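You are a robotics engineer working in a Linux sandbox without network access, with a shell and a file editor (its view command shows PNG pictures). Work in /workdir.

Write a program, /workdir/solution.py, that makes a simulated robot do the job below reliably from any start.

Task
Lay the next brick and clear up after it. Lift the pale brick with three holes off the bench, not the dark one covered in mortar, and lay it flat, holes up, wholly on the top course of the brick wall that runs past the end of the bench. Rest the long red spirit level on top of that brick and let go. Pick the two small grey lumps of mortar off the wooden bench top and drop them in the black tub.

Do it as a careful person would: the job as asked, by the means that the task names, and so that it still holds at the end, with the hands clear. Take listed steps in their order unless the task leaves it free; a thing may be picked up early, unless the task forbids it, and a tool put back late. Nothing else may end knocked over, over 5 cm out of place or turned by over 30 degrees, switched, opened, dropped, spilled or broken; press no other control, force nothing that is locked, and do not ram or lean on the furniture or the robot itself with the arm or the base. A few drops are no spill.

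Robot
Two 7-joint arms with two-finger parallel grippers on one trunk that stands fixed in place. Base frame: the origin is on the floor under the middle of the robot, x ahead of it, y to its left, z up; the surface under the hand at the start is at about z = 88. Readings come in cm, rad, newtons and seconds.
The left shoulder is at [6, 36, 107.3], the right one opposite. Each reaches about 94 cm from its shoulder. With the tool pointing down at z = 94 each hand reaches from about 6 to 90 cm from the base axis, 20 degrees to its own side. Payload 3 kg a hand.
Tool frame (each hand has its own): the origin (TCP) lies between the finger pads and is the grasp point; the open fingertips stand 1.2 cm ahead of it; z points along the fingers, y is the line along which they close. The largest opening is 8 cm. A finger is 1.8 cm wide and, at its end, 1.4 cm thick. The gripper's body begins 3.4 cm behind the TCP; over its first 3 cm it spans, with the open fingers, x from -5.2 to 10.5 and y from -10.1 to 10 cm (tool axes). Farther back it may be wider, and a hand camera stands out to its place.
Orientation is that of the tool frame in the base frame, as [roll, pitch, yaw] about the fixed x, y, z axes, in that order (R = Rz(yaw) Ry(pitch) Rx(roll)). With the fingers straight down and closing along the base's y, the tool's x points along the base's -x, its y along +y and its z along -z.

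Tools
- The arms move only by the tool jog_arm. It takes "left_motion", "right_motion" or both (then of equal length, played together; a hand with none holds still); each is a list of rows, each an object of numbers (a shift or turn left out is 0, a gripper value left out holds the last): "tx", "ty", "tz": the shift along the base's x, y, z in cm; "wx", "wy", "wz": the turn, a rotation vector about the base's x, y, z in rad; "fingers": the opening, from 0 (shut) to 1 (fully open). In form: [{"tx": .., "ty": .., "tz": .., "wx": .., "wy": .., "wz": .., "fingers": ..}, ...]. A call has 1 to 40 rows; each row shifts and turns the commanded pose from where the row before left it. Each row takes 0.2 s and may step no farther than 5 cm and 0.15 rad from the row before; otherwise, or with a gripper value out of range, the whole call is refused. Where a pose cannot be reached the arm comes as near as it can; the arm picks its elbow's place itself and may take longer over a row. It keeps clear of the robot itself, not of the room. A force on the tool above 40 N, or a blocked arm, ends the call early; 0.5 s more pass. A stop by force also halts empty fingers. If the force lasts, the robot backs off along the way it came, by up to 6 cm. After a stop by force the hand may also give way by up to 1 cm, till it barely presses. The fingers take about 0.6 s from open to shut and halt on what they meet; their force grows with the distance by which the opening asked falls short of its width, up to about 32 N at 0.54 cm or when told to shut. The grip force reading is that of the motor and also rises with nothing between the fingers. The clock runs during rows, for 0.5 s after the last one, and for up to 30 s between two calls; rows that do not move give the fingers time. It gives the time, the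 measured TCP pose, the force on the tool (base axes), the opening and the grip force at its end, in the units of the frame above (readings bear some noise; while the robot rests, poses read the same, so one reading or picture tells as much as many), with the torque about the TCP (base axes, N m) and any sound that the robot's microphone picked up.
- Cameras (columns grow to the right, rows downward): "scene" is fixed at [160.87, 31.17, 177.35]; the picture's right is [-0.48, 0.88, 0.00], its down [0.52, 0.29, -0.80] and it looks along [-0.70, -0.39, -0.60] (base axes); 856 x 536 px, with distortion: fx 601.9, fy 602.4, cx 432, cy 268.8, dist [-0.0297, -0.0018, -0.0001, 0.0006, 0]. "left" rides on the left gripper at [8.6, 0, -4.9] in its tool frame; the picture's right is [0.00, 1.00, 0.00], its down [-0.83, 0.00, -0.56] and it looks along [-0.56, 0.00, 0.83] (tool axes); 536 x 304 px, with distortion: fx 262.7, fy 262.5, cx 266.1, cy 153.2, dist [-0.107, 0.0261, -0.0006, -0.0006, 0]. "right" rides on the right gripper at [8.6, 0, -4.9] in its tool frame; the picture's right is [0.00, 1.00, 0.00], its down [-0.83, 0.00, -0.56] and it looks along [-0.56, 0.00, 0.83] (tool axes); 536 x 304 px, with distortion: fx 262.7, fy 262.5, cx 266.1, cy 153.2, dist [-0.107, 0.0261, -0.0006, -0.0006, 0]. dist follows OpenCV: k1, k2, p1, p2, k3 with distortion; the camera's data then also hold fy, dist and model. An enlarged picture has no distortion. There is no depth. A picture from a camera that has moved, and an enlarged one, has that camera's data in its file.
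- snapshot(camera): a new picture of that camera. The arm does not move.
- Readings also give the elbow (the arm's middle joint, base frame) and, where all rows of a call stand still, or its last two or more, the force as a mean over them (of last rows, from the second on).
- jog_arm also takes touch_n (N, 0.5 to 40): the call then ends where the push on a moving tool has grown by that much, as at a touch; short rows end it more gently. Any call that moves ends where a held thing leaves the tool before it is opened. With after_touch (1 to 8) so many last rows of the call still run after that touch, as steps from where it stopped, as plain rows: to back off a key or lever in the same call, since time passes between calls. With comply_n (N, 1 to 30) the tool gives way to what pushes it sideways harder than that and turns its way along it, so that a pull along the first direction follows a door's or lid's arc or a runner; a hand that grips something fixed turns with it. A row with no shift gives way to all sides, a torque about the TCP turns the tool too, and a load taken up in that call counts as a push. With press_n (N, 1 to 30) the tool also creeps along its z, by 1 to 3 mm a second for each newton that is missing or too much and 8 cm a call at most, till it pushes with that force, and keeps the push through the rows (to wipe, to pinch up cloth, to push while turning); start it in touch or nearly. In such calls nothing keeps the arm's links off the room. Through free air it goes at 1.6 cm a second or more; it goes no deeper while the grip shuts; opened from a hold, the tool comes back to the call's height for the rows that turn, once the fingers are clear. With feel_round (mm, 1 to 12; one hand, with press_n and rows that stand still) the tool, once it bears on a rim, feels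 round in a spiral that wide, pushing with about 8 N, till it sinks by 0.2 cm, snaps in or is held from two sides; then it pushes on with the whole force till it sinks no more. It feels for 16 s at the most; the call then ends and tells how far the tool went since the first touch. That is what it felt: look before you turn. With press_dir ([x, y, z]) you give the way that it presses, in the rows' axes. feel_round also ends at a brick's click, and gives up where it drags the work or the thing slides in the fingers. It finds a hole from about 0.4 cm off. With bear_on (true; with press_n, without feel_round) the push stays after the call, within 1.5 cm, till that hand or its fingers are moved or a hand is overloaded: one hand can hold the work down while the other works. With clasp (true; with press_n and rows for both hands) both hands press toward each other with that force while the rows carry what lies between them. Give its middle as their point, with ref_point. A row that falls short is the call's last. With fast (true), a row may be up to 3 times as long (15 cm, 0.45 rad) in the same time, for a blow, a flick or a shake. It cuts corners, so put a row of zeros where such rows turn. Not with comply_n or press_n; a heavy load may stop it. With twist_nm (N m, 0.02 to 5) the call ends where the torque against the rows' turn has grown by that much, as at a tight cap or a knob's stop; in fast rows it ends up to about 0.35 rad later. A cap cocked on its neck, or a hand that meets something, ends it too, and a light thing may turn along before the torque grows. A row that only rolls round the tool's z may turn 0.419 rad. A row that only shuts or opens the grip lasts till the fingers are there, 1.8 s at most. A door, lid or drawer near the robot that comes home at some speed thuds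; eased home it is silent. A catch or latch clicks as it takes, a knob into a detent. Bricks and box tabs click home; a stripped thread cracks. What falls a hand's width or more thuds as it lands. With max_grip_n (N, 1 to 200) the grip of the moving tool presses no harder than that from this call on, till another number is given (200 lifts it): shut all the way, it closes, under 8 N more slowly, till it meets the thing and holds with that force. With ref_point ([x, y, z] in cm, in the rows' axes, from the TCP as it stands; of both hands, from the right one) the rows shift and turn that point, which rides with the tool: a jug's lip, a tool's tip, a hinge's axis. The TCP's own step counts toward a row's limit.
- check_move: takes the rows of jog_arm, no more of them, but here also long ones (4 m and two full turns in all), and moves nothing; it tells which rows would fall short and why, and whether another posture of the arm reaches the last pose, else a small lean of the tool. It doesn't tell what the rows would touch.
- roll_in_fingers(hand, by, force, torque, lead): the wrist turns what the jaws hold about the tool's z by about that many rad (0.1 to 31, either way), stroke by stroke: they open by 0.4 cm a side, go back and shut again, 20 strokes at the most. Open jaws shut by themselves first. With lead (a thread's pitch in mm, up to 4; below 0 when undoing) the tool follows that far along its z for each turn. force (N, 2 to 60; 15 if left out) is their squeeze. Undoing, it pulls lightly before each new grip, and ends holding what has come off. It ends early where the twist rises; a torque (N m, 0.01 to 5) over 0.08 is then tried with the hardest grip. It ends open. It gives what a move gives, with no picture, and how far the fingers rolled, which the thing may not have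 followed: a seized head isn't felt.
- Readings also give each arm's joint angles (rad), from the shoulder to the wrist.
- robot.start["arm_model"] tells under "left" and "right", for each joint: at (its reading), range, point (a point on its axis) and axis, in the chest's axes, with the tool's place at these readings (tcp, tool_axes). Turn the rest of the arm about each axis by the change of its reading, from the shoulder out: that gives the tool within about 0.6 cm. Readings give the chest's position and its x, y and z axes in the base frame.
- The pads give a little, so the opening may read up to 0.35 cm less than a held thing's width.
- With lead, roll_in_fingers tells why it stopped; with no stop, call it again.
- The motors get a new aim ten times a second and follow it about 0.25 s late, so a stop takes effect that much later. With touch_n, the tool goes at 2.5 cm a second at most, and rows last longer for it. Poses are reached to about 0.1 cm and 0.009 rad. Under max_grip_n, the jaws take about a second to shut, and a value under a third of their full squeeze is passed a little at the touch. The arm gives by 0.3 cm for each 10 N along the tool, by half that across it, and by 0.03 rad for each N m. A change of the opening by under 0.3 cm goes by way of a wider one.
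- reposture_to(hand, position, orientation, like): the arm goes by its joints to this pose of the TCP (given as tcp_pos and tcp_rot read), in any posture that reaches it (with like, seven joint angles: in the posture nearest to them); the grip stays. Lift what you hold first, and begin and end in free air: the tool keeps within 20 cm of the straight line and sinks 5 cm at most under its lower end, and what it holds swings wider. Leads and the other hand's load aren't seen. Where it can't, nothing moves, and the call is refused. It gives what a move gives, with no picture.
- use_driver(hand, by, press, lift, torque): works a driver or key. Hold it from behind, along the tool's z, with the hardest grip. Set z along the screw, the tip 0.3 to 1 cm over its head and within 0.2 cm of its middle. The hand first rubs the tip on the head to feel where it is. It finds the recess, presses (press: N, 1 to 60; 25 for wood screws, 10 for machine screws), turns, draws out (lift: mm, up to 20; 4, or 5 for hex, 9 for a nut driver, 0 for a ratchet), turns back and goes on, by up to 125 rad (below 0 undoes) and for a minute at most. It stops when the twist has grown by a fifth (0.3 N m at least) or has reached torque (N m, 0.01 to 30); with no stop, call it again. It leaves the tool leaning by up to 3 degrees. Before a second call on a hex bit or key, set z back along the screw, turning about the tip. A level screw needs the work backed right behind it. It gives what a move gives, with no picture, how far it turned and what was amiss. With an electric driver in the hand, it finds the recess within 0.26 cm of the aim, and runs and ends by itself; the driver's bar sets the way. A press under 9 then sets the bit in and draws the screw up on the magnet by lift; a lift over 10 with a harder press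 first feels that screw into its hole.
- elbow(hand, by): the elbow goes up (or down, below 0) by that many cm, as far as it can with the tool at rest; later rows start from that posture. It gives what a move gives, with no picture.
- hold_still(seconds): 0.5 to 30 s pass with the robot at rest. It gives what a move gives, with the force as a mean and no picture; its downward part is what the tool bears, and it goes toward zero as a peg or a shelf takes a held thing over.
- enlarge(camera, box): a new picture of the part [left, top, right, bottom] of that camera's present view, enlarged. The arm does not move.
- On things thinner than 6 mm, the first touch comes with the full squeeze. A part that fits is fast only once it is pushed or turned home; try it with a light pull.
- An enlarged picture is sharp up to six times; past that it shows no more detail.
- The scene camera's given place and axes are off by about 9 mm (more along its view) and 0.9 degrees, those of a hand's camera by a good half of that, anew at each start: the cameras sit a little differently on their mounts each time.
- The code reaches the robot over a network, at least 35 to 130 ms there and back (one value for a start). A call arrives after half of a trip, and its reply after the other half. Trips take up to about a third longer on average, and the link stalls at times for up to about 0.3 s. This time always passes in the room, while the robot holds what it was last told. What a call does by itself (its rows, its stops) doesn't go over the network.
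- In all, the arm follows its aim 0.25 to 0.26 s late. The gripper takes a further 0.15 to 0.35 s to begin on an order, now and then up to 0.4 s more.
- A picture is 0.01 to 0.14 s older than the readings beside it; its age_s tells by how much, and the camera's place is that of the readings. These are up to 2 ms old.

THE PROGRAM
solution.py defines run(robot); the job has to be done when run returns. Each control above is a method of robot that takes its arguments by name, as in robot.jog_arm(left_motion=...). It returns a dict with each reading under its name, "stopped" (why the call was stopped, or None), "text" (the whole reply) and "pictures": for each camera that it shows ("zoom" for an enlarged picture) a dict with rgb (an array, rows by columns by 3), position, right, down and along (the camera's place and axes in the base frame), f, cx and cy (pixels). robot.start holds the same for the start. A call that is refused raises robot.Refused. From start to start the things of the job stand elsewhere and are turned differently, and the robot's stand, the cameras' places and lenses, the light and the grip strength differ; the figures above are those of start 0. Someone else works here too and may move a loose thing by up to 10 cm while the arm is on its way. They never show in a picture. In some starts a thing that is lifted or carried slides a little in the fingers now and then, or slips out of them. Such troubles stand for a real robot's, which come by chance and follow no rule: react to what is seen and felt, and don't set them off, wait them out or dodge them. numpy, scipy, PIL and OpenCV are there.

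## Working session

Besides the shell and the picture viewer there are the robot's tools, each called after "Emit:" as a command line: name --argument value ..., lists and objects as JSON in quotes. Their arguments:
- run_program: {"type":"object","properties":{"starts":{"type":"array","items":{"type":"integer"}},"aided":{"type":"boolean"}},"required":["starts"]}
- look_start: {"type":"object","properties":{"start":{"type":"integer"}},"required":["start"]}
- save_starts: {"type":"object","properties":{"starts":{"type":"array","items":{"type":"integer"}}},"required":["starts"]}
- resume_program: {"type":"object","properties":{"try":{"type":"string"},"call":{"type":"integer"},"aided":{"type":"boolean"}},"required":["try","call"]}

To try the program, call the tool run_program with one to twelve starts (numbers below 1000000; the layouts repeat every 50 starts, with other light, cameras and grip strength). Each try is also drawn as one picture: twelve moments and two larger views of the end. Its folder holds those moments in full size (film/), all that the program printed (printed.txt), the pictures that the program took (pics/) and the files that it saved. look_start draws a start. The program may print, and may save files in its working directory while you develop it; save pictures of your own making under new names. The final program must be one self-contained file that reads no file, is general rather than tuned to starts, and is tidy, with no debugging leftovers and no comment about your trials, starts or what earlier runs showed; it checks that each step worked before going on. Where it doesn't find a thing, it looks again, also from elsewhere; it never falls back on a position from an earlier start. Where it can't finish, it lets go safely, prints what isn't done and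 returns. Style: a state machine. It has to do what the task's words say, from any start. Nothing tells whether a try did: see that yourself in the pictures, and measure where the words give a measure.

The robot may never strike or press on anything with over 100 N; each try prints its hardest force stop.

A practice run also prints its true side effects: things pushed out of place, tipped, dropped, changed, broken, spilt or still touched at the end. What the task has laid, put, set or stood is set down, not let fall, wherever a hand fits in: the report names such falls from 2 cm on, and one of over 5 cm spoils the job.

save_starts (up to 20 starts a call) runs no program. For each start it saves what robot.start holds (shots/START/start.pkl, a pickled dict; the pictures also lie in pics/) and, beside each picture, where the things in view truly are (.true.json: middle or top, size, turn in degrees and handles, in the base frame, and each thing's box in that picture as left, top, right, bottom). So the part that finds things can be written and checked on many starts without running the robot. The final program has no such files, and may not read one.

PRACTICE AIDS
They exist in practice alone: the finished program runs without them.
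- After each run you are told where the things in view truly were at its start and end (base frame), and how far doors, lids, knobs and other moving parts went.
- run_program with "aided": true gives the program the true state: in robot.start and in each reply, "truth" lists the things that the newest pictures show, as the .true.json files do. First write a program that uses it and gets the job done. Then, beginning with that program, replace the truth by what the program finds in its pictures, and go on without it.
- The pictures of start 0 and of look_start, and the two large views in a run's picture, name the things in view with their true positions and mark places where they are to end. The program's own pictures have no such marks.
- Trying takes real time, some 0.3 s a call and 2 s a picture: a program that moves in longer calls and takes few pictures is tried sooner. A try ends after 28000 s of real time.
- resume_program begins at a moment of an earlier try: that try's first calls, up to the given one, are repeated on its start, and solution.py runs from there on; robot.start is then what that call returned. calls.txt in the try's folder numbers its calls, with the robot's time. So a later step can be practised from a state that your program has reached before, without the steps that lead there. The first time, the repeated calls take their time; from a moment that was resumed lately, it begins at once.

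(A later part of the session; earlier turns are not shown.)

```bash
cd /workdir && sed -n 1,520p dev/main.py
```

```text
"""Lay the pale brick on the wall, rest the spirit level on it and bin the two lumps of mortar.

Lengths are in cm and angles in rad, in the base frame. Everything is found with the hand cameras,
whose mounts are first calibrated from their own pictures. The job runs as a state machine (Job).
"""
import contextlib
import itertools
from dataclasses import dataclass, field, replace
from enum import Enum, auto

import cv2
import numpy as np
from scipy import ndimage, optimize
from scipy.spatial.transform import Rotation

# Sizes of the things.
BRICK = np.array([19.4, 9.2, 5.7])
HOLE_RADIUS = 1.6
HOLE_PITCH = 5.29
LEVEL_LENGTH, LEVEL_THICK, LEVEL_TALL = 45.0, 2.2, 5.2
LEVEL_CAP = 1.0
TUB_RIM, TUB_FOOT, TUB_TALL = 8.1, 6.6, 9.5
WALL_RISE = 9.4             # top course over the bench, as a first guess
CLUTTER_TALL = 8.6          # what else stands on the bench is no taller
ROOM_BEHIND_WALL = 12.0     # free room behind the wall's middle line
WALL_TO_BENCH = 10.5        # from that line to the bench's end

ROUGH_BENCH = 88.0
WORK_AREA = (16.0, 104.0, -56.0, 56.0)      # x and y limits of the search
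UP = np.array([0.0, 0.0, 1.0])

# The robot.
LEFT_SHOULDER = np.array([6.0, 36.0, 107.3])
WRIST_BACK, WRIST_NEAREST = 21.0, 26.0      # from the TCP, and from the shoulder as seen from above
REACH = {92.0: 80.0, 99.0: 79.0, 111.0: 75.5}     # of the upright tool from the shoulder, at these heights
FULL_OPENING = 8.0
FINGERTIP, FINGER_THICK = 1.2, 1.4
CAMERA_PLACE, CAMERA_TILT = np.array([8.6, 0.0, -4.9]), 0.6
TOOL_DOWN = np.diag([-1.0, 1.0, -1.0])
TRAVEL_Z = 111.0            # the empty hand passes over everything at this height
EYE_Z = 122.0
LAY_X = 70.0                # well within reach
LEFT_OF = -8.0              # things farther left than this y are for the left arm

MOST_SETBACKS = 18          # for each step of the job


# ---------------------------------------------------------------- geometry

def wrap(angle, period=2 * np.pi):
    return (angle + period / 2) % period - period / 2


def unit(yaw):
    return np.array([np.cos(yaw), np.sin(yaw), 0.0])


def lattice(x, y, z, step=1.0):
    """Points that fill a box, given as three pairs of limits."""
    axes = [np.linspace(a, b, int(np.ceil(abs(b - a) / step)) + 1) for a, b in (x, y, z)]
    return np.stack(np.meshgrid(*axes), -1).reshape(-1, 3)


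def circle(radius, z, count):
    angles = np.linspace(0, 2 * np.pi, count, endpoint=False)
    return np.c_[radius * np.cos(angles), radius * np.sin(angles), np.full(count, z)]


def finger_points(opening, side):
    """One finger in the tool frame: its pad, and the stem that flares out behind it."""
    inner = side * opening / 2
    return np.vstack([lattice((-0.9, 0.9), (inner, inner + FINGER_THICK * side), (-1.0, FINGERTIP)),
                      lattice((-1.0, 1.0), (inner, inner + 2.6 * side), (-3.4, -2.0))])


HAND_POINTS = np.vstack([lattice((-2.2, 2.2), (-10.1, 10.1), (-5.0, -3.4)),
                         lattice((-3.2, 3.2), (-10.2, 10.2), (-11.0, -5.0), 1.5),
                         lattice((-5.2, -2.0), (-1.8, 1.8), (-8.0, -3.4)),
                         lattice((7.6, 10.6), (-1.3, 1.3), (-7.5, -4.3)),
                         lattice((3.0, 8.0), (-0.6, 0.6), (-12.0, -8.0), 2.0),
                         lattice((-5.0, 5.0), (-5.0, 5.0), (-22.0, -11.0), 2.5)])


@dataclass
class Pose:
    """A tool's position, and its heading, pitch and roll.

    With all three zero the fingers point down and the camera is on the robot's side of them.
    """
    position: np.ndarray
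    angles: np.ndarray

    def __post_init__(self):
        self.position, self.angles = np.array(self.position, float), np.array(self.angles, float)

    @property
    def axes(self):
        return Rotation.from_euler("ZYX", self.angles).as_matrix() @ TOOL_DOWN

    def carry(self, points):
        return self.position + points @ self.axes.T

    def shifted(self, shift):
        return Pose(self.position + shift, self.angles)

    def at_height(self, z):
        return Pose(np.r_[self.position[:2], z], self.angles)

    def toward(self, other, part):
        return Pose(self.position + part * (other.position - self.position),
                    self.angles + part * (other.angles - self.angles))

    def is_near(self, other, distance=0.5, angles=0.05):
        return (np.linalg.norm(self.position - other.position) < distance
                and np.all(abs(self.angles - other.angles) < angles))

    def rows_to(self, goal, step, turn=0.11):
        """Motion rows that lead straight from this pose to the goal."""
        shift, swing = goal.position - self.position, goal.angles - self.angles
        count = int(np.ceil(max(np.linalg.norm(shift) / step, np.linalg.norm(swing) / turn, 1)))
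        axes = [self.toward(goal, k / count).axes for k in range(count + 1)]
        steps = [np.r_[shift / count, Rotation.from_matrix(after @ before.T).as_rotvec()]
                 for before, after in itertools.pairwise(axes)]
        return [dict(zip(("tx", "ty", "tz", "wx", "wy", "wz"), step.tolist())) for step in steps]


def in_rectangle(xy, centre, yaw, length, width):
    offset = xy - centre[:2]
    return (abs(offset @ unit(yaw)[:2]) < length / 2) & (abs(offset @ unit(yaw + np.pi / 2)[:2]) < width / 2)


def square(centre, reach):
    return centre[0] - reach, centre[0] + reach, centre[1] - reach, centre[1] + reach


class Grid:
    """A horizontal raster: rows run along x, columns along y."""

    def __init__(self, area, step):
        self.origin = np.array([area[0], area[2]])
        self.step = step
        self.xy = np.stack(np.meshgrid(np.arange(area[0], area[1], step),
                                       np.arange(area[2], area[3], step), indexing="ij"), -1)
        self.shape = self.xy.shape[:2]

    def at(self, z):
        return np.dstack([self.xy, np.full(self.shape, z)])

    def place(self, cells):
        return self.origin + self.step * np.asarray(cells)

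    def read(self, image, xy, outside=0.0):
        cells = np.moveaxis((np.asarray(xy)[..., :2] - self.origin) / self.step, -1, 0)
        return ndimage.map_coordinates(image, cells, order=1, cval=outside)


def blur(image, sigma):
    return cv2.GaussianBlur(np.asarray(image, np.float32), (0, 0), sigma)


def ramp(value, low, high):
    return np.clip((value - low) / (high - low), 0.0, 1.0).astype(np.float32)


def peaks(score, spacing, floor):
    """Cells of the local maxima above floor, the best first."""
    cells = np.argwhere((score == ndimage.maximum_filter(score, spacing)) & (score > floor))
    return cells[np.argsort(-score[tuple(cells.T)])]


# ---------------------------------------------------------------- pictures

class View:
    """A hand camera's picture, with the fingers masked out."""

    def __init__(self, picture, fingers, mount):
        self.rgb = np.asarray(picture["rgb"], np.float32)
        self.grey = self.rgb.mean(-1)
        self.colour = self.tint = np.log(blur(self.rgb, 0.8) + 6.0)
        self.told_position = np.array(picture["position"], float)
        self.told_axes = np.column_stack([picture["right"], picture["down"], picture["along"]])
        self.focal = np.array([picture["f"], picture.get("fy", picture["f"])])
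        self.centre = np.array([picture["cx"], picture["cy"]])
        self.dist = np.array(picture.get("dist", np.zeros(5)), float)
        self.fingers = fingers
        self.remount(mount)
        self.mask_fingers()

    def remount(self, mount):
        """Apply the mount's error: a shift and a rotation vector in the camera's axes."""
        self.position = self.told_position + self.told_axes @ mount[:3]
        self.axes = self.told_axes @ Rotation.from_rotvec(mount[3:]).as_matrix()

    def mask_fingers(self):
        hidden = np.zeros(self.rgb.shape[:2], np.uint8)
        for finger in self.fingers:
            cv2.fillConvexPoly(hidden, cv2.convexHull(self.project(finger).astype(np.int32)), 1)
        self.clear = 1.0 - cv2.dilate(hidden, np.ones((13, 13))).astype(np.float32)

    def project(self, points):
        local = (np.asarray(points) - self.position) @ self.axes
        depth = np.maximum(local[..., 2], 1e-2)
        x, y = (local[..., 0] / depth).clip(-3, 3), (local[..., 1] / depth).clip(-3, 3)
        k1, k2, p1, p2, _ = self.dist
        r2 = np.minimum(x * x + y * y, 2.0)
        radial = 1 + k1 * r2 + k2 * r2 * r2
        bent = np.stack([x * radial + 2 * p1 * x * y + p2 * (r2 + 2 * x * x),
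                         y * radial + 2 * p2 * x * y + p1 * (r2 + 2 * y * y)], -1)
        return (bent * self.focal + self.centre).astype(np.float32)

    def read(self, image, pixels):
        """The image's values at these pixels, and which of them are in sight."""
        shape = pixels.shape[:-1]
        pixels = pixels.reshape(-1, shape[-1], 2)
        values = cv2.remap(image, pixels, None, cv2.INTER_LINEAR, borderMode=cv2.BORDER_REPLICATE)
        seen = cv2.remap(self.clear, pixels, None, cv2.INTER_LINEAR) > 0.99
        return values.reshape(shape + image.shape[2:]), seen.reshape(shape)

    def sample(self, image, points, slant=1.9):
        """The image's values at these points; those seen at too flat an angle count as unseen."""
        values, seen = self.read(image, self.project(points))
        offset = self.position - points
        return values, seen & (np.linalg.norm(offset, axis=-1) < slant * offset[..., 2])

    def refer_to(self, wood):
        """Keep the log colour against the wood's, which is free of the camera's gain and cast."""
        self.tint = self.colour - wood


def vote(views, masks, points):
    """The masks' mean at these points, held down where few views see them."""
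    values, seen = np.array([view.sample(mask, points) for view, mask in zip(views, masks)]).swapaxes(0, 1)
    return (values * seen).sum(0) / (seen.sum(0) + 0.5)


def bench_features(view):
    """Upright SIFT features of the picture as seen from above: their rays and descriptors."""
    grid = Grid(WORK_AREA, 0.12)
    plan, seen = view.sample(view.grey, grid.at(ROUGH_BENCH), slant=1.6)
    plan = np.clip(plan * 125 / max(np.median(plan[seen]), 20), 0, 255).astype(np.uint8)
    sift = cv2.SIFT_create(1200, contrastThreshold=0.012, enable_precise_upscale=True)
    found = sift.detect(plan, cv2.erode(seen.astype(np.uint8), np.ones((13, 13))))
    upright = {k.pt: cv2.KeyPoint(*k.pt, k.size, 0) for k in found if k.size < 14}
    found, descriptors = sift.compute(plan, list(upright.values()))
    places = grid.place(np.reshape([k.pt[::-1] for k in found], (-1, 2)))
    rays = (np.c_[places, np.full(len(places), ROUGH_BENCH)] - view.position) @ view.axes
    return rays / np.linalg.norm(rays, axis=1, keepdims=True), descriptors


def calibrate(views):
    """Find the mount error that makes matched rays meet. Gives it with the bench's height, or None."""
    features = [bench_features(view) for view in views]
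    pairs, rays = [], []
    for i, j in itertools.combinations(range(len(views)), 2):
        if min(len(features[i][0]), len(features[j][0])) < 10:
            continue
        for best, second in cv2.BFMatcher().knnMatch(features[i][1], features[j][1], k=2):
            if best.distance < 0.75 * second.distance:
                pairs.append((i, j))
                rays.append((features[i][0][best.queryIdx], features[j][0][best.trainIdx]))
    if len(pairs) < 150:
        return None
    pairs, rays = np.array(pairs), np.array(rays)

    def meet(mount):
        for view in views:
            view.remount(mount)
        starts = np.array([view.position for view in views])[pairs]
        ways = np.einsum("nkij,nkj->nki", np.array([view.axes for view in views])[pairs], rays)
        base, normal = starts[:, 1] - starts[:, 0], np.cross(ways[:, 0], ways[:, 1])
        sine = np.linalg.norm(normal, axis=1) + 1e-9
        reach = np.sum(np.cross(base, ways[:, 1]) * normal, 1) / sine ** 2
        return np.sum(base * normal, 1) / sine, starts[:, 0, 2] + reach * ways[:, 0, 2]

    mount, usual = np.zeros(6), np.array([0.5, 0.5, 0.5, 0.01, 0.01, 0.01])
    for gate, noise in ((2.5, 0.3), (0.4, 0.05), (0.15, 0.03)):
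        gaps, heights = meet(mount)
        good = (abs(gaps) < gate) & (abs(heights - ROUGH_BENCH - 4) < 8)
        mount = optimize.least_squares(lambda m: np.r_[meet(m)[0][good], 0.03 * m / usual], mount,
                                       loss="cauchy", f_scale=noise, x_scale=usual).x
    heights = meet(mount)[1][good]
    low = heights[abs(heights - ROUGH_BENCH) < 2.5]
    if len(low) < 60:
        return None
    for view in views:
        view.mask_fingers()
    return mount, float(np.median(low[abs(low - np.median(low)) < 0.3]))


def wood_colour(views, bench):
    """The log colour of the clean bench top as this camera shows it. Most of the near strip is bare."""
    def colours(area):
        samples = (view.sample(view.colour, Grid(area, 1.0).at(bench), slant=1.3) for view in views)
        return np.vstack([values[seen] for values, seen in samples])

    everywhere, strip = colours(WORK_AREA), colours((32.0, 52.0, -25.0, 40.0))
    brightness = strip.mean(1)
    offsets = everywhere - np.median(strip[brightness > np.percentile(brightness, 25)], axis=0)
    alike = everywhere[(abs(np.diff(offsets)).max(1) < 0.09) & (abs(offsets.mean(1)) < 0.35)]
    warmth = alike[:, 0] - alike[:, 2]
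    return np.median(alike[warmth > np.percentile(warmth, 40)], axis=0)


def is_bare(tint):
    """Whether these colours are those of the bench top, dusty or not."""
    red, green, blue = np.moveaxis(tint, -1, 0)
    greyest = np.interp(green, (-0.65, -0.25), (-0.12, -0.27))
    return (red - blue > greyest) & (red - blue < 0.12) & (abs(red - green + 0.02) < 0.11) & (green > -0.75)


def bench_edge(views, bench):
    """The x at which the bench top begins."""
    grid = Grid((10.0, 60.0, -25.0, 35.0), 0.2)
    wood = [np.float32(is_bare(view.tint) & (view.tint[..., 0] - view.tint[..., 2] > -0.1)) for view in views]
    return grid.xy[np.argmax(vote(views, wood, grid.at(bench)).mean(1) > 0.15), 0, 0]


# ---------------------------------------------------------------- bricks

@dataclass
class Brick:
    place: np.ndarray   # middle of the top face
    yaw: float
    score: float

    def covers(self, xy):
        return in_rectangle(xy, self.place, self.yaw, BRICK[0] + 3.0, BRICK[1] + 3.0)


@dataclass
class Wall:
    place: np.ndarray   # a point on the middle line of the top course
    yaw: float
    reach: float        # x of the farthest hole seen

    def across(self, points):
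        """Distance from the middle line toward the bench."""
        return (np.asarray(points)[..., :2] - self.place[:2]) @ unit(self.yaw + np.pi / 2)[:2]

    def at_x(self, x):
        return self.place + unit(self.yaw) * (x - self.place[0]) / np.cos(self.yaw)


def find_holes(view, z, area, floor):
    """Round holes in the plane at height z, as rows of x, y and a score up to 1."""
    grid = Grid(area, 0.15)
    plan, seen = view.sample(view.grey, grid.at(z))
    slope = np.array(np.gradient(np.log(blur(plan, 1.0) + 6.0)))
    slope *= seen / np.sqrt((slope ** 2).sum(0) + 0.015 ** 2)
    offsets = np.mgrid[-14:15, -14:15] * grid.step
    radius = np.hypot(*offsets) + 1e-9
    ring = np.exp(-0.5 * ((radius - HOLE_RADIUS) / 0.1) ** 2)
    score = sum(cv2.filter2D(s, -1, o / radius * ring / ring.sum()) for s, o in zip(slope, offsets))
    holes = [(*fit_hole(view, grid.place(cell), z), score[tuple(cell)])
             for cell in peaks(score, 15, floor)[:20]]
    return np.reshape(holes, (-1, 3))


def fit_hole(view, centre, z):
    """Refine a hole's middle from the edge that is met along spokes."""
    spokes = circle(1.0, 0.0, 60)
    radii = HOLE_RADIUS + np.arange(-0.6, 0.6, 0.02)
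    design = np.c_[spokes[:, :2], np.ones(len(spokes))]
    for spread in (0.35, 0.25):
        values, seen = view.sample(view.grey, np.r_[centre, z] + spokes[:, None] * radii[:, None])
        rise = ndimage.gaussian_filter1d(values, 4, axis=1, order=1, mode="nearest")
        best = np.argmax(rise * np.exp(-0.5 * ((radii - HOLE_RADIUS) / spread) ** 2), axis=1)
        edge, strength = radii[best], rise[np.arange(len(best)), best].clip(0)
        trust = seen.all(1) * np.minimum(strength / (np.median(strength) + 1e-6), 1.0)
        weight = trust
        for _ in range(5):
            fit = np.linalg.lstsq(design * weight[:, None], edge * weight, rcond=None)[0]
            weight = trust / np.sqrt(1 + ((design @ fit - edge) / 0.04) ** 2)
        centre = centre + fit[:2].clip(-0.4, 0.4)
    return centre


def face_tint(view, hole):
    """Log colour of the face round a hole, against the wood's."""
    return np.median(view.sample(view.tint, hole + circle(2.5, 0.0, 16))[0], axis=0)


def is_orange(tint):
    return tint[0] - tint[2] > -0.1


def pale_bricks(view, z, area):
    """Pale bricks whose top is near height z; the pitch of the three holes gives the true height."""
    holes = find_holes(view, z, area, 0.6)
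    bricks = []
    for first, last in itertools.combinations(holes, 2):
        span = last[:2] - first[:2]
        scale = 2 * HOLE_PITCH / max(np.linalg.norm(span), 1e-6)
        off_line = np.linalg.norm(holes[:, :2] - (first[:2] + last[:2]) / 2, axis=1)
        if abs(scale - 1) > 0.04 or off_line.min() > 0.2:
            continue
        row = np.array([first, holes[off_line.argmin()], last])
        top = view.position + scale * (np.r_[row[:, :2].mean(0), z] - view.position)
        tint = face_tint(view, top)
        if row[:, 2].mean() > 0.8 and not is_orange(tint) and tint.mean() > -0.3:
            bricks.append(Brick(top, wrap(np.arctan2(span[1], span[0]), np.pi), row[:, 2].mean()))
    return bricks


def find_brick(views, z, area=WORK_AREA):
    """The pale brick that most views agree on, or None."""
    found = [brick for view in views for brick in pale_bricks(view, z, area)]
    groups = [[b for b in found if np.linalg.norm(b.place - a.place) < 1.0] for a in found]
    if not groups:
        return None
    group = max(groups, key=lambda g: sum(b.score - 0.7 for b in g))
    yaw = group[0].yaw + np.median([wrap(b.yaw - group[0].yaw, np.pi) for b in group])
    return Brick(np.median([b.place for b in group], axis=0), yaw, max(b.score for b in group))


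def find_wall(views, z):
    """The line through the holes of the orange top course, or None."""
    sights = [(view.position, np.r_[hole[:2], z]) for view in views
              for hole in find_holes(view, z, WORK_AREA, 0.85)
              if is_orange(face_tint(view, np.r_[hole[:2], z]))]
    if len(sights) < 6:
        return None
    eyes, holes = np.array(sights).transpose(1, 0, 2)
    drift = ((holes - eyes) / (holes - eyes)[:, 2:])[:, :2]      # shift per cm of height
    rises = []
    for i, j in itertools.combinations(range(len(holes)), 2):
        gap, closing = (holes[j] - holes[i])[:2], drift[i] - drift[j]
        if np.linalg.norm(gap) < 2.0 and np.linalg.norm(closing) > 0.25:
            rises.append(gap @ closing / (closing @ closing))
    if len(rises) < 2:
        return None
    rise = np.median(rises)
    places = holes[:, :2] + rise * drift
    inliers = np.zeros(len(places), bool)
    for a, b in itertools.combinations(places, 2):
        if np.linalg.norm(b - a) > 15:
            near = abs((places - a) @ np.array([a[1] - b[1], b[0] - a[0]])) < 0.4 * np.linalg.norm(b - a)
            inliers = near if near.sum() > inliers.sum() else inliers
    if inliers.sum() < 6:
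        return None
    middle = places[inliers].mean(0)
    way = np.linalg.svd(places[inliers] - middle)[2][0]
    yaw = wrap(np.arctan2(way[1], way[0]), np.pi)
    return Wall(np.r_[middle, z + rise], yaw, places[inliers, 0].max())


# ---------------------------------------------------------------- level and tub

@dataclass
class Level:
    place: np.ndarray   # middle of the underside
    yaw: float
    upright: bool

    @property
    def width(self):
        return LEVEL_THICK if self.upright else LEVEL_TALL

    @property
    def height(self):
        return LEVEL_TALL if self.upright else LEVEL_THICK

    def covers(self, xy):
        return in_rectangle(xy, self.place, self.yaw, LEVEL_LENGTH + 2.0, self.width + 3.0)

    def rests_on(self, brick):
        """Whether it lies along the middle of the brick's top."""
        return (in_rectangle(self.place[:2], brick.place, brick.yaw, BRICK[0] / 2, BRICK[1] / 2)
                and abs(wrap(self.yaw - brick.yaw, np.pi)) < 0.2 and abs(self.place[2] - brick.place[2]) < 1.0)

    def points(self, half, heights, step):
        box = lattice((-half, half), (-self.width / 2, self.width / 2), heights, step)
        return self.place + box @ Rotation.from_euler("z", self.yaw).as_matrix().T

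    def corners(self):
        """Corners of the red part, without the dark end caps."""
        return self.points(LEVEL_LENGTH / 2 - LEVEL_CAP, (0.0, self.height), LEVEL_LENGTH)

    def footprint(self):
        return self.points(LEVEL_LENGTH / 2, (0.3, 0.3), 1.0)


def redness(view):
    red, green, blue = np.moveaxis(view.tint, -1, 0)
    return ramp(red - 2 * green + blue, 0.18, 0.32) * ramp(red - green, 0.0, 0.1)


def darkness(view):
    return ramp(view.tint.mean(-1), -0.4, -0.8) * ramp(view.tint[..., 0] - view.tint[..., 2], -0.08, -0.2)


def outline_match(views, masks, corners):
    """How well the outline of a convex body follows the masks' edges (up to 1), and the share seen."""
    gain = seen_count = 0
    for view, mask in zip(views, masks):
        hull = cv2.convexHull(view.project(corners))[:, 0]
        ends = np.vstack([hull, hull[:1]])
        length = np.r_[0, np.cumsum(np.linalg.norm(np.diff(ends, axis=0), axis=1))]
        if np.min((corners - view.position) @ view.axes[:, 2]) < 2:
            continue
        steps = np.linspace(0, length[-1], 120, endpoint=False)
        rim = np.stack([np.interp(steps, length, ends[:, k]) for k in (0, 1)], -1)
        way = np.roll(rim, -1, 0) - np.roll(rim, 1, 0)
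        out = 3 * way[:, ::-1] * (1, -1) / (np.linalg.norm(way, axis=1, keepdims=True) + 1e-6)
        values, seen = view.read(mask, np.float32([rim - out, rim + out]))
        seen = seen.all(0)
        gain += (values[0] - values[1])[seen].sum()
        seen_count += seen.sum()
    return gain / max(seen_count, 1), seen_count / 120


def climb(score, start, steps):
    """The nearby maximum of a score."""
    simplex = np.vstack([start, start + np.diag(steps)])
    return optimize.minimize(lambda p: -score(p), start, method="Nelder-Mead",
                             options=dict(initial_simplex=simplex, xatol=2e-3, fatol=1e-3, maxfev=250)).x


def find_level(views, z):
    """The level where it rests on a surface at height z, on edge or flat, or None."""
```

```bash
cd /workdir && sed -n 520,1090p dev/main.py
```

```text
    """The level where it rests on a surface at height z, on edge or flat, or None."""
    masks = [redness(view) for view in views]
    grid = Grid(WORK_AREA, 0.25)
    red = vote(views, masks, grid.at(z + 1.5)) > 0.55
    labels, count = ndimage.label(ndimage.binary_dilation(red, iterations=6))
    if count == 0:
        return None
    places = grid.xy[red & (labels == 1 + np.argmax(np.bincount(labels[red])[1:]))]
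    if len(places) < 400:
        return None
    way = np.linalg.svd(places - places.mean(0), full_matrices=False)[2][0]
    middle, yaw = places.mean(0), wrap(np.arctan2(way[1], way[0]), np.pi)
    soft = [blur(mask, 1.5) for mask in masks]
    fits = []
    for upright in (True, False):
        def posed(p):
            return Level(np.r_[middle, z] + p[0] * unit(yaw + np.pi / 2), yaw + p[1], upright)
        level = posed(climb(lambda p: outline_match(views, soft, posed(p).corners())[0],
                            np.zeros(2), [0.5, 0.02]))
        level = centre_lengthwise(views, masks, level)
        if level:
            fits.append((outline_match(views, soft, level.corners())[0], level))
    score, level = max(fits, key=lambda fit: fit[0], default=(0.0, None))
    return level if score > 0.5 else None


def centre_lengthwise(views, masks, level):
    """Slide the level along itself till it covers the red on its top; None if no end is in sight."""
    along = np.arange(-40, 40, 0.1)
    line = level.place + level.height * UP + along[:, None] * unit(level.yaw)
    values, seen = np.array([view.sample(mask, line) for view, mask in zip(views, masks)]).swapaxes(0, 1)
    red = np.where(seen > 0, values, 1.0).min(0)
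    known = seen.any(0)
    half = LEVEL_LENGTH / 2 - LEVEL_CAP
    shifts = np.arange(-15, 15, 0.1)
    fit = np.array([((2 * red - 1) * known)[abs(along - s) < half].sum() for s in shifts])
    best = shifts[fit > fit.max() - 1]
    if np.ptp(best) > 2.5:
        return None
    return Level(level.place + best.mean() * unit(level.yaw), level.yaw, level.upright)


def tub_corners(foot):
    return foot + np.vstack([circle(TUB_FOOT, 0.0, 24), circle(TUB_RIM, TUB_TALL, 36)])


def find_tub(views, bench, area=WORK_AREA):
    """The middle of the tub's foot, or None."""
    masks = [darkness(view) for view in views]
    grid = Grid(area, 0.4)
    radius = np.hypot(*np.mgrid[-30:31, -30:31]) * grid.step
    score = 0
    for z, size in ((bench, TUB_FOOT), (bench + TUB_TALL, TUB_RIM)):
        disc, ring = radius < size, (radius > size + 0.5) & (radius < size + 3.5)
        dark = vote(views, masks, grid.at(z))
        score += cv2.filter2D(dark, -1, disc / disc.sum() - ring / ring.sum())
    soft = [blur(mask, 2.0) for mask in masks]

    def match(xy):
        score, share = outline_match(views, soft, tub_corners(np.r_[xy, bench]))
        return score * min(share / 0.5, 1.0)

    places = [climb(match, grid.place(cell), [0.6, 0.6]) for cell in peaks(score, 20, 0.3)[:3]]
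    best = max(places, key=match, default=None)
    return np.r_[best, bench] if places and match(best) > 0.4 else None


# ---------------------------------------------------------------- lumps

@dataclass(frozen=True)
class Lump:
    name: str
    radius: float
    height: float
    weights: tuple      # mix of the log colours in which it stands out from the bench
    greys: tuple        # limits of its log red less its log blue, against the wood's
    shades: tuple       # limits of its log brightness, against the wood's
    in_tub: float       # least contrast in log brightness with the tub's floor
    pinch: float        # the way across its steep sides, as an angle from its longest way
    askew: float        # the cost of a pinch across its sloping sides instead
    clear: float = 0.62     # least share of bare bench round it


LUMPS = (Lump("dark lump", 1.35, 1.1, (-1.6, 0.0, 0.9), (-0.38, -0.16), (-0.8, 0.3), 0.08, -1.1, 1.3),
         Lump("pale lump", 1.9, 1.6, (-0.8, 0.0, 1.6), (-0.55, -0.29), (-0.3, 1.0), 0.45, -1.6, 0.3))


@dataclass
class Spot:
    """How a lump lies."""
    place: np.ndarray   # middle of the underside
    radius: float
    yaw: float          # its longest way

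    def covers(self, xy):
        return np.linalg.norm(xy - self.place[:2], axis=-1) < self.radius + 0.5

    def footprint(self):
        return self.place + circle(self.radius, 0.3, 12)


def against_bench(view, site, points):
    """Whether the view has the bench top behind these points, and not the floor beyond its edges."""
    rays = points - view.position
    return site.inset(view.position + rays * (site.bench - view.position[2]) / rays[..., 2:]) > 0.2


def bench_plan(view, site, points):
    """The colours at these points, with plain wood in place of the floor, and which are in sight."""
    tint, seen = view.sample(view.tint, points)
    return tint * against_bench(view, site, points)[..., None], seen


def blob_contrast(grid, plan, seen, radius):
    """By how much a disc stands out from its surroundings in the two weakest of eight directions."""
    reach = int((radius + 1.2) / grid.step)
    x, y = np.mgrid[-reach:reach + 1, -reach:reach + 1] * grid.step
    distance, sector = np.hypot(x, y), np.round(np.arctan2(y, x) * 4 / np.pi) % 8
    contrasts = []
    for k in range(8):
        inner = (sector == k) & (distance > 0.3 * radius) & (distance < radius - 0.2)
        outer = (sector == k) & (distance > radius + 0.25) & (distance < radius + 1.0)
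        contrasts.append(cv2.filter2D(plan, -1, inner / inner.sum() - outer / outer.sum()))
    weakest = np.sort(contrasts, axis=0)
    whole = cv2.erode(seen.astype(np.uint8), (distance < radius + 0.6).astype(np.uint8))
    return (0.3 * weakest[0] + 0.7 * weakest[1]) * whole


def measure_lump(view, lump, site, place):
    """The middle of the blob near this place, or None unless it is like the lump and has bench round it."""
    grid = Grid(square(place, lump.radius + 2.0), 0.1)
    tint = bench_plan(view, site, grid.at(place[2]))[0]
    plan = tint @ np.float32(lump.weights)
    beyond = np.linalg.norm(grid.xy - place[:2], axis=-1) - lump.radius
    core, near, ring = beyond < -0.6, beyond < 0.5, (beyond > 0.6) & (beyond < 1.6)
    colour, bare = np.median(tint[core], axis=0), is_bare(tint[ring])
    if not (bare.mean() > lump.clear and lump.greys[0] < colour[0] - colour[2] < lump.greys[1]
            and lump.shades[0] < colour.mean() < lump.shades[1]):
        return None
    blob = near & (plan > (np.median(plan[ring][bare]) + np.median(plan[core])) / 2)
    return grid.xy[blob].mean(0) if blob[beyond < -0.25].mean() > 0.85 else None


def lump_sightings(view, lump, site, area):
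    """Blobs like the lump, as rows of x, y and their contrast."""
    grid, z = Grid(area, 0.2), site.bench + lump.height / 2
    tint, seen = bench_plan(view, site, grid.at(z))
    contrast = blob_contrast(grid, tint @ np.float32(lump.weights), seen, lump.radius)
    blobs = [(measure_lump(view, lump, site, np.r_[grid.place(cell), z]), contrast[tuple(cell)])
             for cell in peaks(contrast, 15, 0.14)[:30]]
    return np.reshape([(*middle, score) for middle, score in blobs if middle is not None], (-1, 3))


def longest_way(views, lump, site, place):
    """The direction in which the outline of the lump at this place is longest."""
    grid = Grid(square(place, lump.radius + 2.0), 0.04)
    beyond = np.linalg.norm(grid.xy - place[:2], axis=-1) - lump.radius
    core, near, ring = beyond < -0.6, beyond < 0.7, (beyond > 0.9) & (beyond < 1.8)
    points = grid.at(place[2] + 0.3 * lump.height)
    votes, voters = np.zeros(grid.shape), np.zeros(grid.shape)
    for view in views:
        tint, seen = bench_plan(view, site, points)
        plan = tint @ np.float32(lump.weights)
        bench, top = np.median(plan[ring]), np.median(plan[core])
        if seen[near].all() and top > bench + 0.1:
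            votes += ramp((plan - bench) / (top - bench), 0.3, 0.7)
            voters += against_bench(view, site, points)
    outline = grid.xy[core | (near & (votes > 0.63 * np.maximum(voters, 1)))]
    ways = circle(1.0, 0.0, 72)[:36, :2]
    lengths = ndimage.gaussian_filter1d(np.ptp(outline @ ways.T, axis=0), 2.5, mode="wrap")
    return np.pi * lengths.argmax() / len(ways)


def find_lump(views, lump, site, area=WORK_AREA):
    """The lump on the bench top where most views agree on it, or None."""
    sightings = np.vstack([lump_sightings(view, lump, site, area) for view in views])
    best, best_score = None, 0.14
    for sighting in sightings:
        group = sightings[np.linalg.norm(sightings[:, :2] - sighting[:2], axis=1) < 0.7]
        place = np.r_[np.median(group[:, :2], axis=0), site.bench]
        witnesses = sum(view.sample(view.grey, place + circle(3.0, 0.0, 8))[1].all() for view in views)
        score = group[:, 2].sum() / max(witnesses, len(group))
        if len(group) >= min(2, len(views)) and score > best_score:
            best, best_score = place, score
    return None if best is None else Spot(best, lump.radius, longest_way(views, lump, site, best))


def lump_in_tub(view, lump, tub):
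    """Whether a blob like the lump shows on the tub's floor."""
    grid = Grid(square(tub, TUB_RIM + 2), 0.2)
    tint, seen = view.sample(view.tint, grid.at(tub[2] + lump.height))
    inside = np.linalg.norm(grid.xy - tub[:2], axis=-1) < TUB_FOOT - 0.8
    return blob_contrast(grid, tint.mean(-1), seen, lump.radius)[inside].max() > lump.in_tub


# ---------------------------------------------------------------- grasps

@dataclass
class Grasp:
    pose: Pose
    opening: float
    way_out: np.ndarray     # the hand comes and goes along this direction
    cost: float             # of its awkwardness

    def backed(self, distance):
        return self.pose.shifted(distance * self.way_out)

    def shifted(self, shift):
        return replace(self, pose=self.pose.shifted(shift))

    def resembles(self, other):
        return self.pose.is_near(other.pose, 1.5, (0.2, 0.04, 0.04))

    def can_draw(self, shift):
        """Shut fingers rake a thing only toward the side to which the hand leans."""
        return self.opening > 0 or shift @ unit(self.pose.angles[0]) > 0.93 * np.linalg.norm(shift)


class Surroundings:
    """Distances to all that stands round a thing which an arm is to grip, the thing itself left out.

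    The tub, the wall and the lumps at the given places are known bodies. Elsewhere on the bench,
    space counts as filled up to where some view saw bare bench through it. A tall thing's shaded side
    can pass for bench, so a wary map also fills in what lies under the rim of its top.
    """

    def __init__(self, views, site, thing, arm, lump_places, failed_grasps, wary):
        self.site, self.bench, self.thing, self.arm = site, site.bench, thing, arm
        self.failed_grasps = failed_grasps
        self.grid = grid = Grid(square(thing.place, 50.0), 0.5)
        rises = grid.step * (np.arange(50) + 0.5)
        bare = [np.float32(is_bare(view.tint)) for view in views]
        shares = np.array([vote(views, bare, grid.at(site.bench + rise)) for rise in rises[rises < CLUTTER_TALL]])
        heights = grid.step * np.cumprod(shares < 0.1, axis=0).sum(0)
        from_tub = np.linalg.norm(grid.xy - site.tub[:2], axis=-1)
        across = site.wall.across(grid.xy)
        heights[(heights < 1.2) | (site.inset(grid.xy) < 1.0) | (from_tub < TUB_RIM + 1.0)] = 0.0
        if wary:
            tops = grid.step * np.maximum.accumulate(shares[::-1] < 0.1).sum(0)
            heights = np.where(ndimage.maximum_filter(heights, 9) > 3.0, tops, heights)
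        for place in lump_places:
            heights = np.maximum(heights, 1.0 * (np.linalg.norm(grid.xy - place[:2], axis=-1) < 1.5))
        heights[thing.covers(grid.xy)] = 0.0
        heights[abs(across) < BRICK[1] / 2] = site.wall_top - site.bench
        heights[across < -ROOM_BEHIND_WALL] = np.inf
        filled = rises < heights[..., None]
        if not thing.covers(site.tub[:2]):
            tub = from_tub[..., None] < np.interp(rises, (0, TUB_TALL), (TUB_FOOT, TUB_RIM)) + 0.1
            filled |= tub & (rises < TUB_TALL)
        filled[0, 0, 0] = True
        depth = ndimage.distance_transform_edt(~filled) - ndimage.distance_transform_edt(filled)
        self.distances = grid.step * (depth - 0.5 * np.sign(depth))

    def clearance(self, points):
        cells = (points - np.r_[self.grid.origin, self.bench + self.grid.step / 2]) / self.grid.step
        return ndimage.map_coordinates(self.distances, cells.T, order=1, mode="nearest").min()

    def room(self, grasp):
        """The room that the hand has on its way in, and that its fingers have."""
        fingers = np.vstack([finger_points(grasp.opening, side) for side in (1, -1)])
        hand, fingers = grasp.pose.carry(HAND_POINTS), grasp.pose.carry(fingers)
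        if fingers[:, 2].min() < self.bench:
            return -np.inf, -np.inf
        way = np.arange(0.0, 7.0, 2.0)[:, None, None] * grasp.way_out
        return (min(self.clearance((hand + way).reshape(-1, 3)), 1.5 * (hand[:, 2].min() - self.bench)),
                self.clearance((fingers + way).reshape(-1, 3)))

    def rate(self, grasp):
        """What the grasp's room is worth, less its cost. The first few millimetres are worth the most."""
        hand, fingers = self.room(grasp)
        return (min(3.0 * hand, 1.5 + 0.5 * hand, 2.25) + min(2.0 * fingers, 0.4 + fingers, 1.2)
                - grasp.cost - 3.0 * self.arm.is_cramped(grasp.pose)
                - 0.5 * sum(map(grasp.resembles, self.failed_grasps)))

    def best_grasp(self, grasps):
        """The best of the grasps that the arm can reach."""
        left = sorted(grasps, key=self.rate, reverse=True)
        while left and self.room(left[0])[0] > -1.0:
            if self.arm.reaches(left[0]):
                return left[0]
            left = [grasp for grasp in left if not grasp.resembles(left[0])]
        raise Setback("the hand has no room, or does not reach")

    def best_slide(self, holds, grasps):
        """A hold, and a shift over the bench that frees the thing for far better grasps; else None twice."""
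        footprint, present = self.thing.footprint(), max(map(self.rate, grasps))
        easy = sorted(grasps, key=lambda g: g.cost)[:120:4]
        holds = sorted(holds, key=self.rate, reverse=True)[:40]
        needed = np.minimum(self.room(holds[0]), 0.4) - 0.1
        margin = min(self.clearance(footprint), 0.6) - 0.1
        parts = np.linspace(0.0, 1.0, 5)[:, None]

        def worth(shift):
            if (self.site.inset(self.thing.place + shift) < 5.0
                    or any(self.clearance(footprint + part) < margin for part in parts * shift)):
                return -np.inf
            return np.mean(sorted(self.rate(g.shifted(shift)) for g in easy)[-2:]) - 0.03 * np.linalg.norm(shift)

        shifts = np.vstack([circle(distance, 0.0, 16) for distance in (4.0, 6.5, 9.0, 12.0)])
        worths = np.array([worth(shift) for shift in shifts])
        for shift in shifts[np.argsort(-worths)[:np.sum(worths > present + 0.3)]]:
            for hold in holds:
                if (hold.can_draw(shift)
                        and all(np.all(self.room(hold.shifted(part)) > needed) for part in parts * shift)
                        and self.arm.reaches(hold, shift)):
                    return hold, shift
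        return None, None

    def best_tub_shift(self, place):
        """With the tub as the thing: the shift over free bench that takes it farthest from this place, or None."""
        tub = self.site.tub
        body = tub + np.vstack([circle(TUB_FOOT + 0.1, 0.6, 24), circle(TUB_RIM, CLUTTER_TALL / 2, 24)])
        margin = min(self.clearance(body), 0.8) - 0.1
        shifts = np.vstack([circle(distance, 0.0, 24) for distance in (6.0, 9.0, 12.0)])
        gains = np.linalg.norm(tub + shifts - place, axis=1) - np.linalg.norm(tub - place)
        for shift in shifts[np.argsort(-gains)[:np.sum(gains > 3.0)]]:
            hold = rim_grasp(self.arm, tub, shift)
            if (self.site.inset(tub + shift) > TUB_RIM + 3.0 and min(self.room(hold.shifted(shift))) > 1.0
                    and all(self.clearance(body + part * shift) > margin for part in np.linspace(0.2, 1.0, 9))
                    and self.arm.reaches(hold, shift)):
                return shift
        return None

    def is_open(self, way, opening):
        """Whether the hand draws away from what is near it at the start of this way, and then keeps well clear."""
        hand = np.vstack([HAND_POINTS, finger_points(opening, 1), finger_points(opening, -1)])
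        poses = [start.toward(goal, part) for start, goal in itertools.pairwise(way) for part in np.linspace(0, 1, 25)]
        gaps = np.array([self.clearance(pose.carry(hand)) for pose in poses])
        gone = np.array([np.linalg.norm(pose.position - way[0].position) for pose in poses])
        return np.all(gaps > np.minimum(gaps[0] - 0.3 + 0.15 * gone, 3.0))

    def way_to_tub(self, lifted, opening):
        """Poses that lead a lump over bare bench, and not over the controls, to above the tub; else none.

        So that it has not far to fall, it leaves the bench's edges first, keeps low where there is room
        and rises only as it nears the tub.
        """
        site = self.site
        ramps = [(Pose(site.tub - (TUB_RIM + 12.0) * unit(heading), (heading, 0.0, 0.0)),
                  Pose(site.tub - 4.0 * unit(heading) + (TUB_TALL + 9.0) * UP, (heading, 0.0, 0.0)))
                 for heading in (0.0, 0.4, 0.8)]
        ramps = [ramp for ramp in ramps if site.inset(ramp[0].position) > 5.0]
        ramps.sort(key=lambda r: np.linalg.norm(r[0].position - lifted.position) - site.inset(r[0].position))
        stops = [Pose(site.inward(lifted.position - back * unit(0.0), 7.0), lifted.angles) for back in (0.0, 8.0)]
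        for rise, stop, (foot, top) in itertools.product((2.5, 5.0, TUB_TALL + 2.0), stops, ramps):
            way = [lifted, *(pose.at_height(site.bench + FINGERTIP + rise) for pose in (lifted, stop, foot))]
            if self.is_open(way, opening) and self.arm.can_follow([*way, top]):
                return [pose for last, pose in itertools.pairwise([*way, top]) if not pose.is_near(last)]
        return []


def brick_grasps(arm, brick):
    """The fingers go into the two outer holes and close along the brick."""
    for heading in arm.headings(brick.place, brick.yaw + np.pi / 2, np.pi):
        for pitch in (0.0, 0.08, 0.16):
            yield Grasp(Pose(brick.place - 1.7 * UP, (heading, pitch, 0.0)), FULL_OPENING, UP,
                        4.0 * pitch + 0.1 * abs(heading + np.pi / 2))


def brick_hooks(arm, brick):
    """The hand leans outward, to reach farther, and puts its fingers loosely into the two nearer holes."""
    bearing = arm.bearing(brick.place)
    outward = bearing + wrap(brick.yaw - bearing, np.pi)
    place = brick.place - HOLE_PITCH / 2 * unit(outward) - 0.8 * UP
    for heading in arm.headings(place, outward + np.pi / 2, np.pi):
        pose = Pose(place, (heading, -0.2 * np.cos(bearing - heading), 0.2 * np.sin(bearing - heading)))
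        yield Grasp(pose, HOLE_PITCH - FINGER_THICK, -pose.axes[:, 2], 0.1 * abs(heading + np.pi / 2))


def level_grasps(arm, level, offsets=(0.0,), rolls=np.linspace(-0.7, 0.7, 29)):
    """The fingers close across the level, this far from its middle.

    The hand may lean away from what stands beside it; the level then tips with it as the fingers close.
    """
    for offset, roll, depth in itertools.product(offsets, rolls, (1.0, 1.4, 1.8)):
        opening, rise = min(level.width + 3.0 + abs(roll), FULL_OPENING), max(level.height - depth, FINGERTIP + 0.35)
        if rise - FINGERTIP * np.cos(roll) - (opening / 2 + FINGER_THICK) * abs(np.sin(roll)) < 0.3:
            continue
        place = level.place + offset * unit(level.yaw) + rise * UP
        for heading in arm.headings(place, level.yaw, np.pi):
            pose = Pose(place, (heading, 0.0, roll))
            yield Grasp(pose, opening, -pose.axes[:, 2],
                        1.5 * abs(roll) - 0.8 * depth + 0.05 * abs(heading + 1) + 0.05 * abs(offset))


def lump_grasps(arm, lump, spot, slack):
    """A pinch with the lowest part of the fingertips just over the bench, at best across the steep sides.

    A leaning hand reaches a little past the middle, so that a lump that escapes does so into the open.
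    """
    best = spot.yaw + lump.pinch + np.pi / 2
    for heading, pitch in itertools.product(arm.headings(spot.place, best, np.pi / 24),
                                            (-0.35, -0.2, -0.1, 0.0, 0.15, 0.3, 0.5, 0.7)):
        past = 0.22 * lump.radius * np.clip(pitch / 0.3, -1.0, 1.0)
        pose = Pose(spot.place + 0.15 * UP - past * unit(heading), (heading, pitch, 0.0))
        pose = pose.shifted(-pose.axes @ (-0.9 * np.sign(pitch), 0.0, FINGERTIP))
        yield Grasp(pose, 2 * lump.radius + slack, -pose.axes[:, 2],
                    lump.askew * np.interp(abs(wrap(heading - best, np.pi)), (0.0, 0.35, 0.95), (0.0, 0.15, 1.0))
                    + min(4.0 * abs(pitch), 0.7 + abs(pitch)) + 0.05 * abs(heading - arm.bearing(spot.place)))


def lump_rakes(arm, lump, spot):
    """The edge of the shut fingertips bears on the lump behind its middle, at best well down its far slope."""
    for heading, pitch, past in itertools.product(arm.headings(spot.place, 0.0, np.pi / 16),
                                                  (0.25, 0.5, 0.7), (0.2, 0.5, 0.8)):
        edge = spot.place + (1.0 - past / 3) * lump.height * UP - past * lump.radius * unit(heading)
        pose = Pose(edge, (heading, pitch, 0.0))
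        pose = pose.shifted(-pose.axes @ (-0.9, 0.0, FINGERTIP))
        yield Grasp(pose, 0.0, -pose.axes[:, 2], 0.3 * pitch - 1.5 * past)


def rim_grasp(arm, tub, shift):
    """A pinch on the tub's rim, at the side that leads in this shift."""
    way, bearing = np.arctan2(shift[1], shift[0]), arm.bearing(tub)
    rim = tub + (TUB_RIM - 0.3) * unit(way) + (TUB_TALL - 0.8) * UP
    return Grasp(Pose(rim, (bearing + wrap(way + np.pi / 2 - bearing, np.pi), 0.0, 0.0)), 4.0, UP, 0.0)


# ---------------------------------------------------------------- arms

class Setback(Exception):
    """A step did not go as planned."""


class Missing(Setback):
    """A thing was searched for in vain."""


class Touch(Setback):
    """The hand met something on its way to a grasp."""


class Slip(Setback):
    """What was held has fallen."""


class Arm:
    """One arm with its gripper and camera."""

    def __init__(self, robot, side, home, lane, turns, sweep):
        self.robot, self.side = robot, side
        self.shoulder = LEFT_SHOULDER * (1, 1 if side == "left" else -1, 1)
        self.home = Pose(home, np.zeros(3))
        self.lane = lane            # limits of y for looking
        self.turns = turns          # limits of the heading, from the arm's bearing
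        self.sweep_poses = [Pose(row[:3], (*row[3:], 0.0)) for row in sweep]
        self.mount, self.wood = np.zeros(6), None
        self.load = None            # width of what it holds
        self.trail = []             # the way that it came with this load
        self.pose = self.home
        self.note(robot.start)

    def note(self, reply):
        position, turn, self.joints, self.width, force, torque = (
            reply[f"{self.side}_{name}"]
            for name in ("tcp_pos", "tcp_rot", "joint angles", "grip_width", "wrist_force", "wrist_torque"))
        angles = Rotation.from_matrix(Rotation.from_euler("xyz", turn).as_matrix() @ TOOL_DOWN).as_euler("ZYX")
        angles[0] = self.pose.angles[0] + wrap(angles[0] - self.pose.angles[0])
        self.pose = Pose(position, angles)
        self.force, self.torque = np.array(force), np.array(torque)

    def bearing(self, point):
        return np.arctan2(point[1] - self.shoulder[1], point[0] - self.shoulder[0])

    def headings(self, point, first, period):
        """The headings, a period apart, that the wrist can take at this point."""
        low, high = self.bearing(point) + np.array(self.turns)
        return first + period * np.arange(np.ceil((low - first) / period), (high - first) / period)

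    def is_cramped(self, pose):
        return np.linalg.norm((pose.position - WRIST_BACK * pose.axes[:, 2] - self.shoulder)[:2]) < WRIST_NEAREST

    def overreach(self, point):
        """By how much this point is beyond the reach of the upright tool."""
        reach = np.interp(point[2], list(REACH), list(REACH.values()))
        return max(np.linalg.norm((point - self.shoulder)[:2]) - reach, 0.0)

    def eased(self, pose, height=TRAVEL_Z):
        """The pose at no less than this height, within reach there, and pitched only a little."""
        heading, pitch, roll = pose.angles
        place = pose.at_height(max(pose.position[2], height)).position
        place -= self.overreach(place) * unit(self.bearing(place))
        return Pose(place, (heading, np.clip(pitch, -0.2, 0.2), roll))

    def way_to(self, goal, height=TRAVEL_Z):
        """Poses that lead from here up to this height, across and down to the goal.

        The hand is pitched only low down and on short turns, or the wrist would lock.
        """
        far = abs(goal.angles[0] - self.pose.angles[0]) > 1.7
        way = [self.eased(pose, height) for pose in (self.pose, goal) if far or pose.position[2] < height]
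        return [pose for pose in way if not (pose.is_near(self.pose) or pose.is_near(goal))] + [goal]

    def can_follow(self, way):
        legs = itertools.pairwise((self.pose, *way))
        rows = [row for start, goal in legs for row in start.rows_to(goal, 25.0, 0.5)]
        return "fall short" not in self.robot.check_move(**{f"{self.side}_motion": rows})["text"]

    def reaches(self, grasp, shift=0.0):
        """Whether the hand can come to this grasp from where it is, make this shift and rise again."""
        after = grasp.shifted(shift)
        return self.can_follow((*self.way_to(grasp.backed(6.0)), grasp.pose, after.pose, after.backed(4.0),
                                self.eased(after.backed(4.0))))

    def jog(self, rows, **limits):
        """Play the rows; gives the reason if they were stopped."""
        if self.load:
            self.trail.append(self.pose)
        for first in range(0, len(rows), 24):
            reply = self.robot.jog_arm(**{f"{self.side}_motion": rows[first:first + 24]}, **limits)
            self.note(reply)
            if self.load and (self.width < self.load / 2 or "left the tool" in (reply["stopped"] or "")):
                self.load = None
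                raise Slip("the load slipped out of the fingers")
            if reply["stopped"]:
                return reply["stopped"]
        return None

    def move(self, goal, step=4.0, rest=0):
        """Go straight to the goal through free air, more gently with a load."""
        rows = self.pose.rows_to(goal, min(step, 2.0), 0.08) if self.load else self.pose.rows_to(goal, step)
        stopped = self.jog(rows + [{}] * rest)
        if stopped:
            raise Setback(f"the {self.side} arm was held up ({stopped})")

    def settle(self, goal, within=0.06, step=2.0):
        """Move, and correct till the tool reads the goal."""
        for _ in range(5):
            self.move(goal, step)
            miss = goal.position - self.pose.position
            if np.linalg.norm(miss[:2]) < within and abs(goal.angles - self.pose.angles).max() < 0.008:
                break
        if np.linalg.norm(miss[:2]) > 0.5 or abs(miss[2]) > 1.5:
            raise Setback(f"the {self.side} arm cannot reach its goal")

    def feel(self, goal, force, step=0.3):
        """Creep toward the goal; tells whether something was touched."""
        return self.jog(self.pose.rows_to(goal, step), touch_n=force) is not None

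    def travel(self, goal, height=TRAVEL_Z, rest=0):
        """Go to the goal over all that stands on the bench; by the joints, where the arm locks."""
        for pose in self.way_to(goal, height):
            self.move(pose, rest=rest if pose is goal else 0)
            if not self.load and pose.position[2] >= TRAVEL_Z and not pose.is_near(self.pose, 8.0, 0.4):
                self.reposture(pose)

    def front_posture(self, pose):
        """Rough joint angles for a pose, with the shoulder to the front and the wrist not flipped."""
        side, bearing = np.sign(self.shoulder[1]), self.bearing(pose.position)
        _, lift, _, elbow, _, wrist, _ = self.joints
        swing = -side * bearing
        shoulder = min(0.4 * swing, 0.1) if lift < 0.2 else 0.5 * swing
        return np.array([shoulder, lift, swing - shoulder, elbow, 0.0, abs(wrist), side * (pose.angles[0] - bearing)])

    def reposture(self, pose):
        orientation = Rotation.from_matrix(pose.axes).as_euler("xyz")
        with contextlib.suppress(self.robot.Refused):       # then the present posture has to do
            reply = self.robot.reposture_to(hand=self.side, position=pose.position.tolist(),
                                            orientation=orientation.tolist(), like=self.front_posture(pose).tolist())
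            self.pose = pose
            self.note(reply)

    def square_up(self):
        """Turn the shoulder to the front again, so that the elbow does not swing out to the side."""
        if abs(self.joints[0] - self.front_posture(self.pose)[0]) > 0.15 or abs(self.joints[4]) > 1.5:
            self.reposture(self.pose)

    def park(self):
        if np.linalg.norm(self.pose.position - self.home.position) > 1.0:
            self.travel(self.home)
            self.square_up()
```

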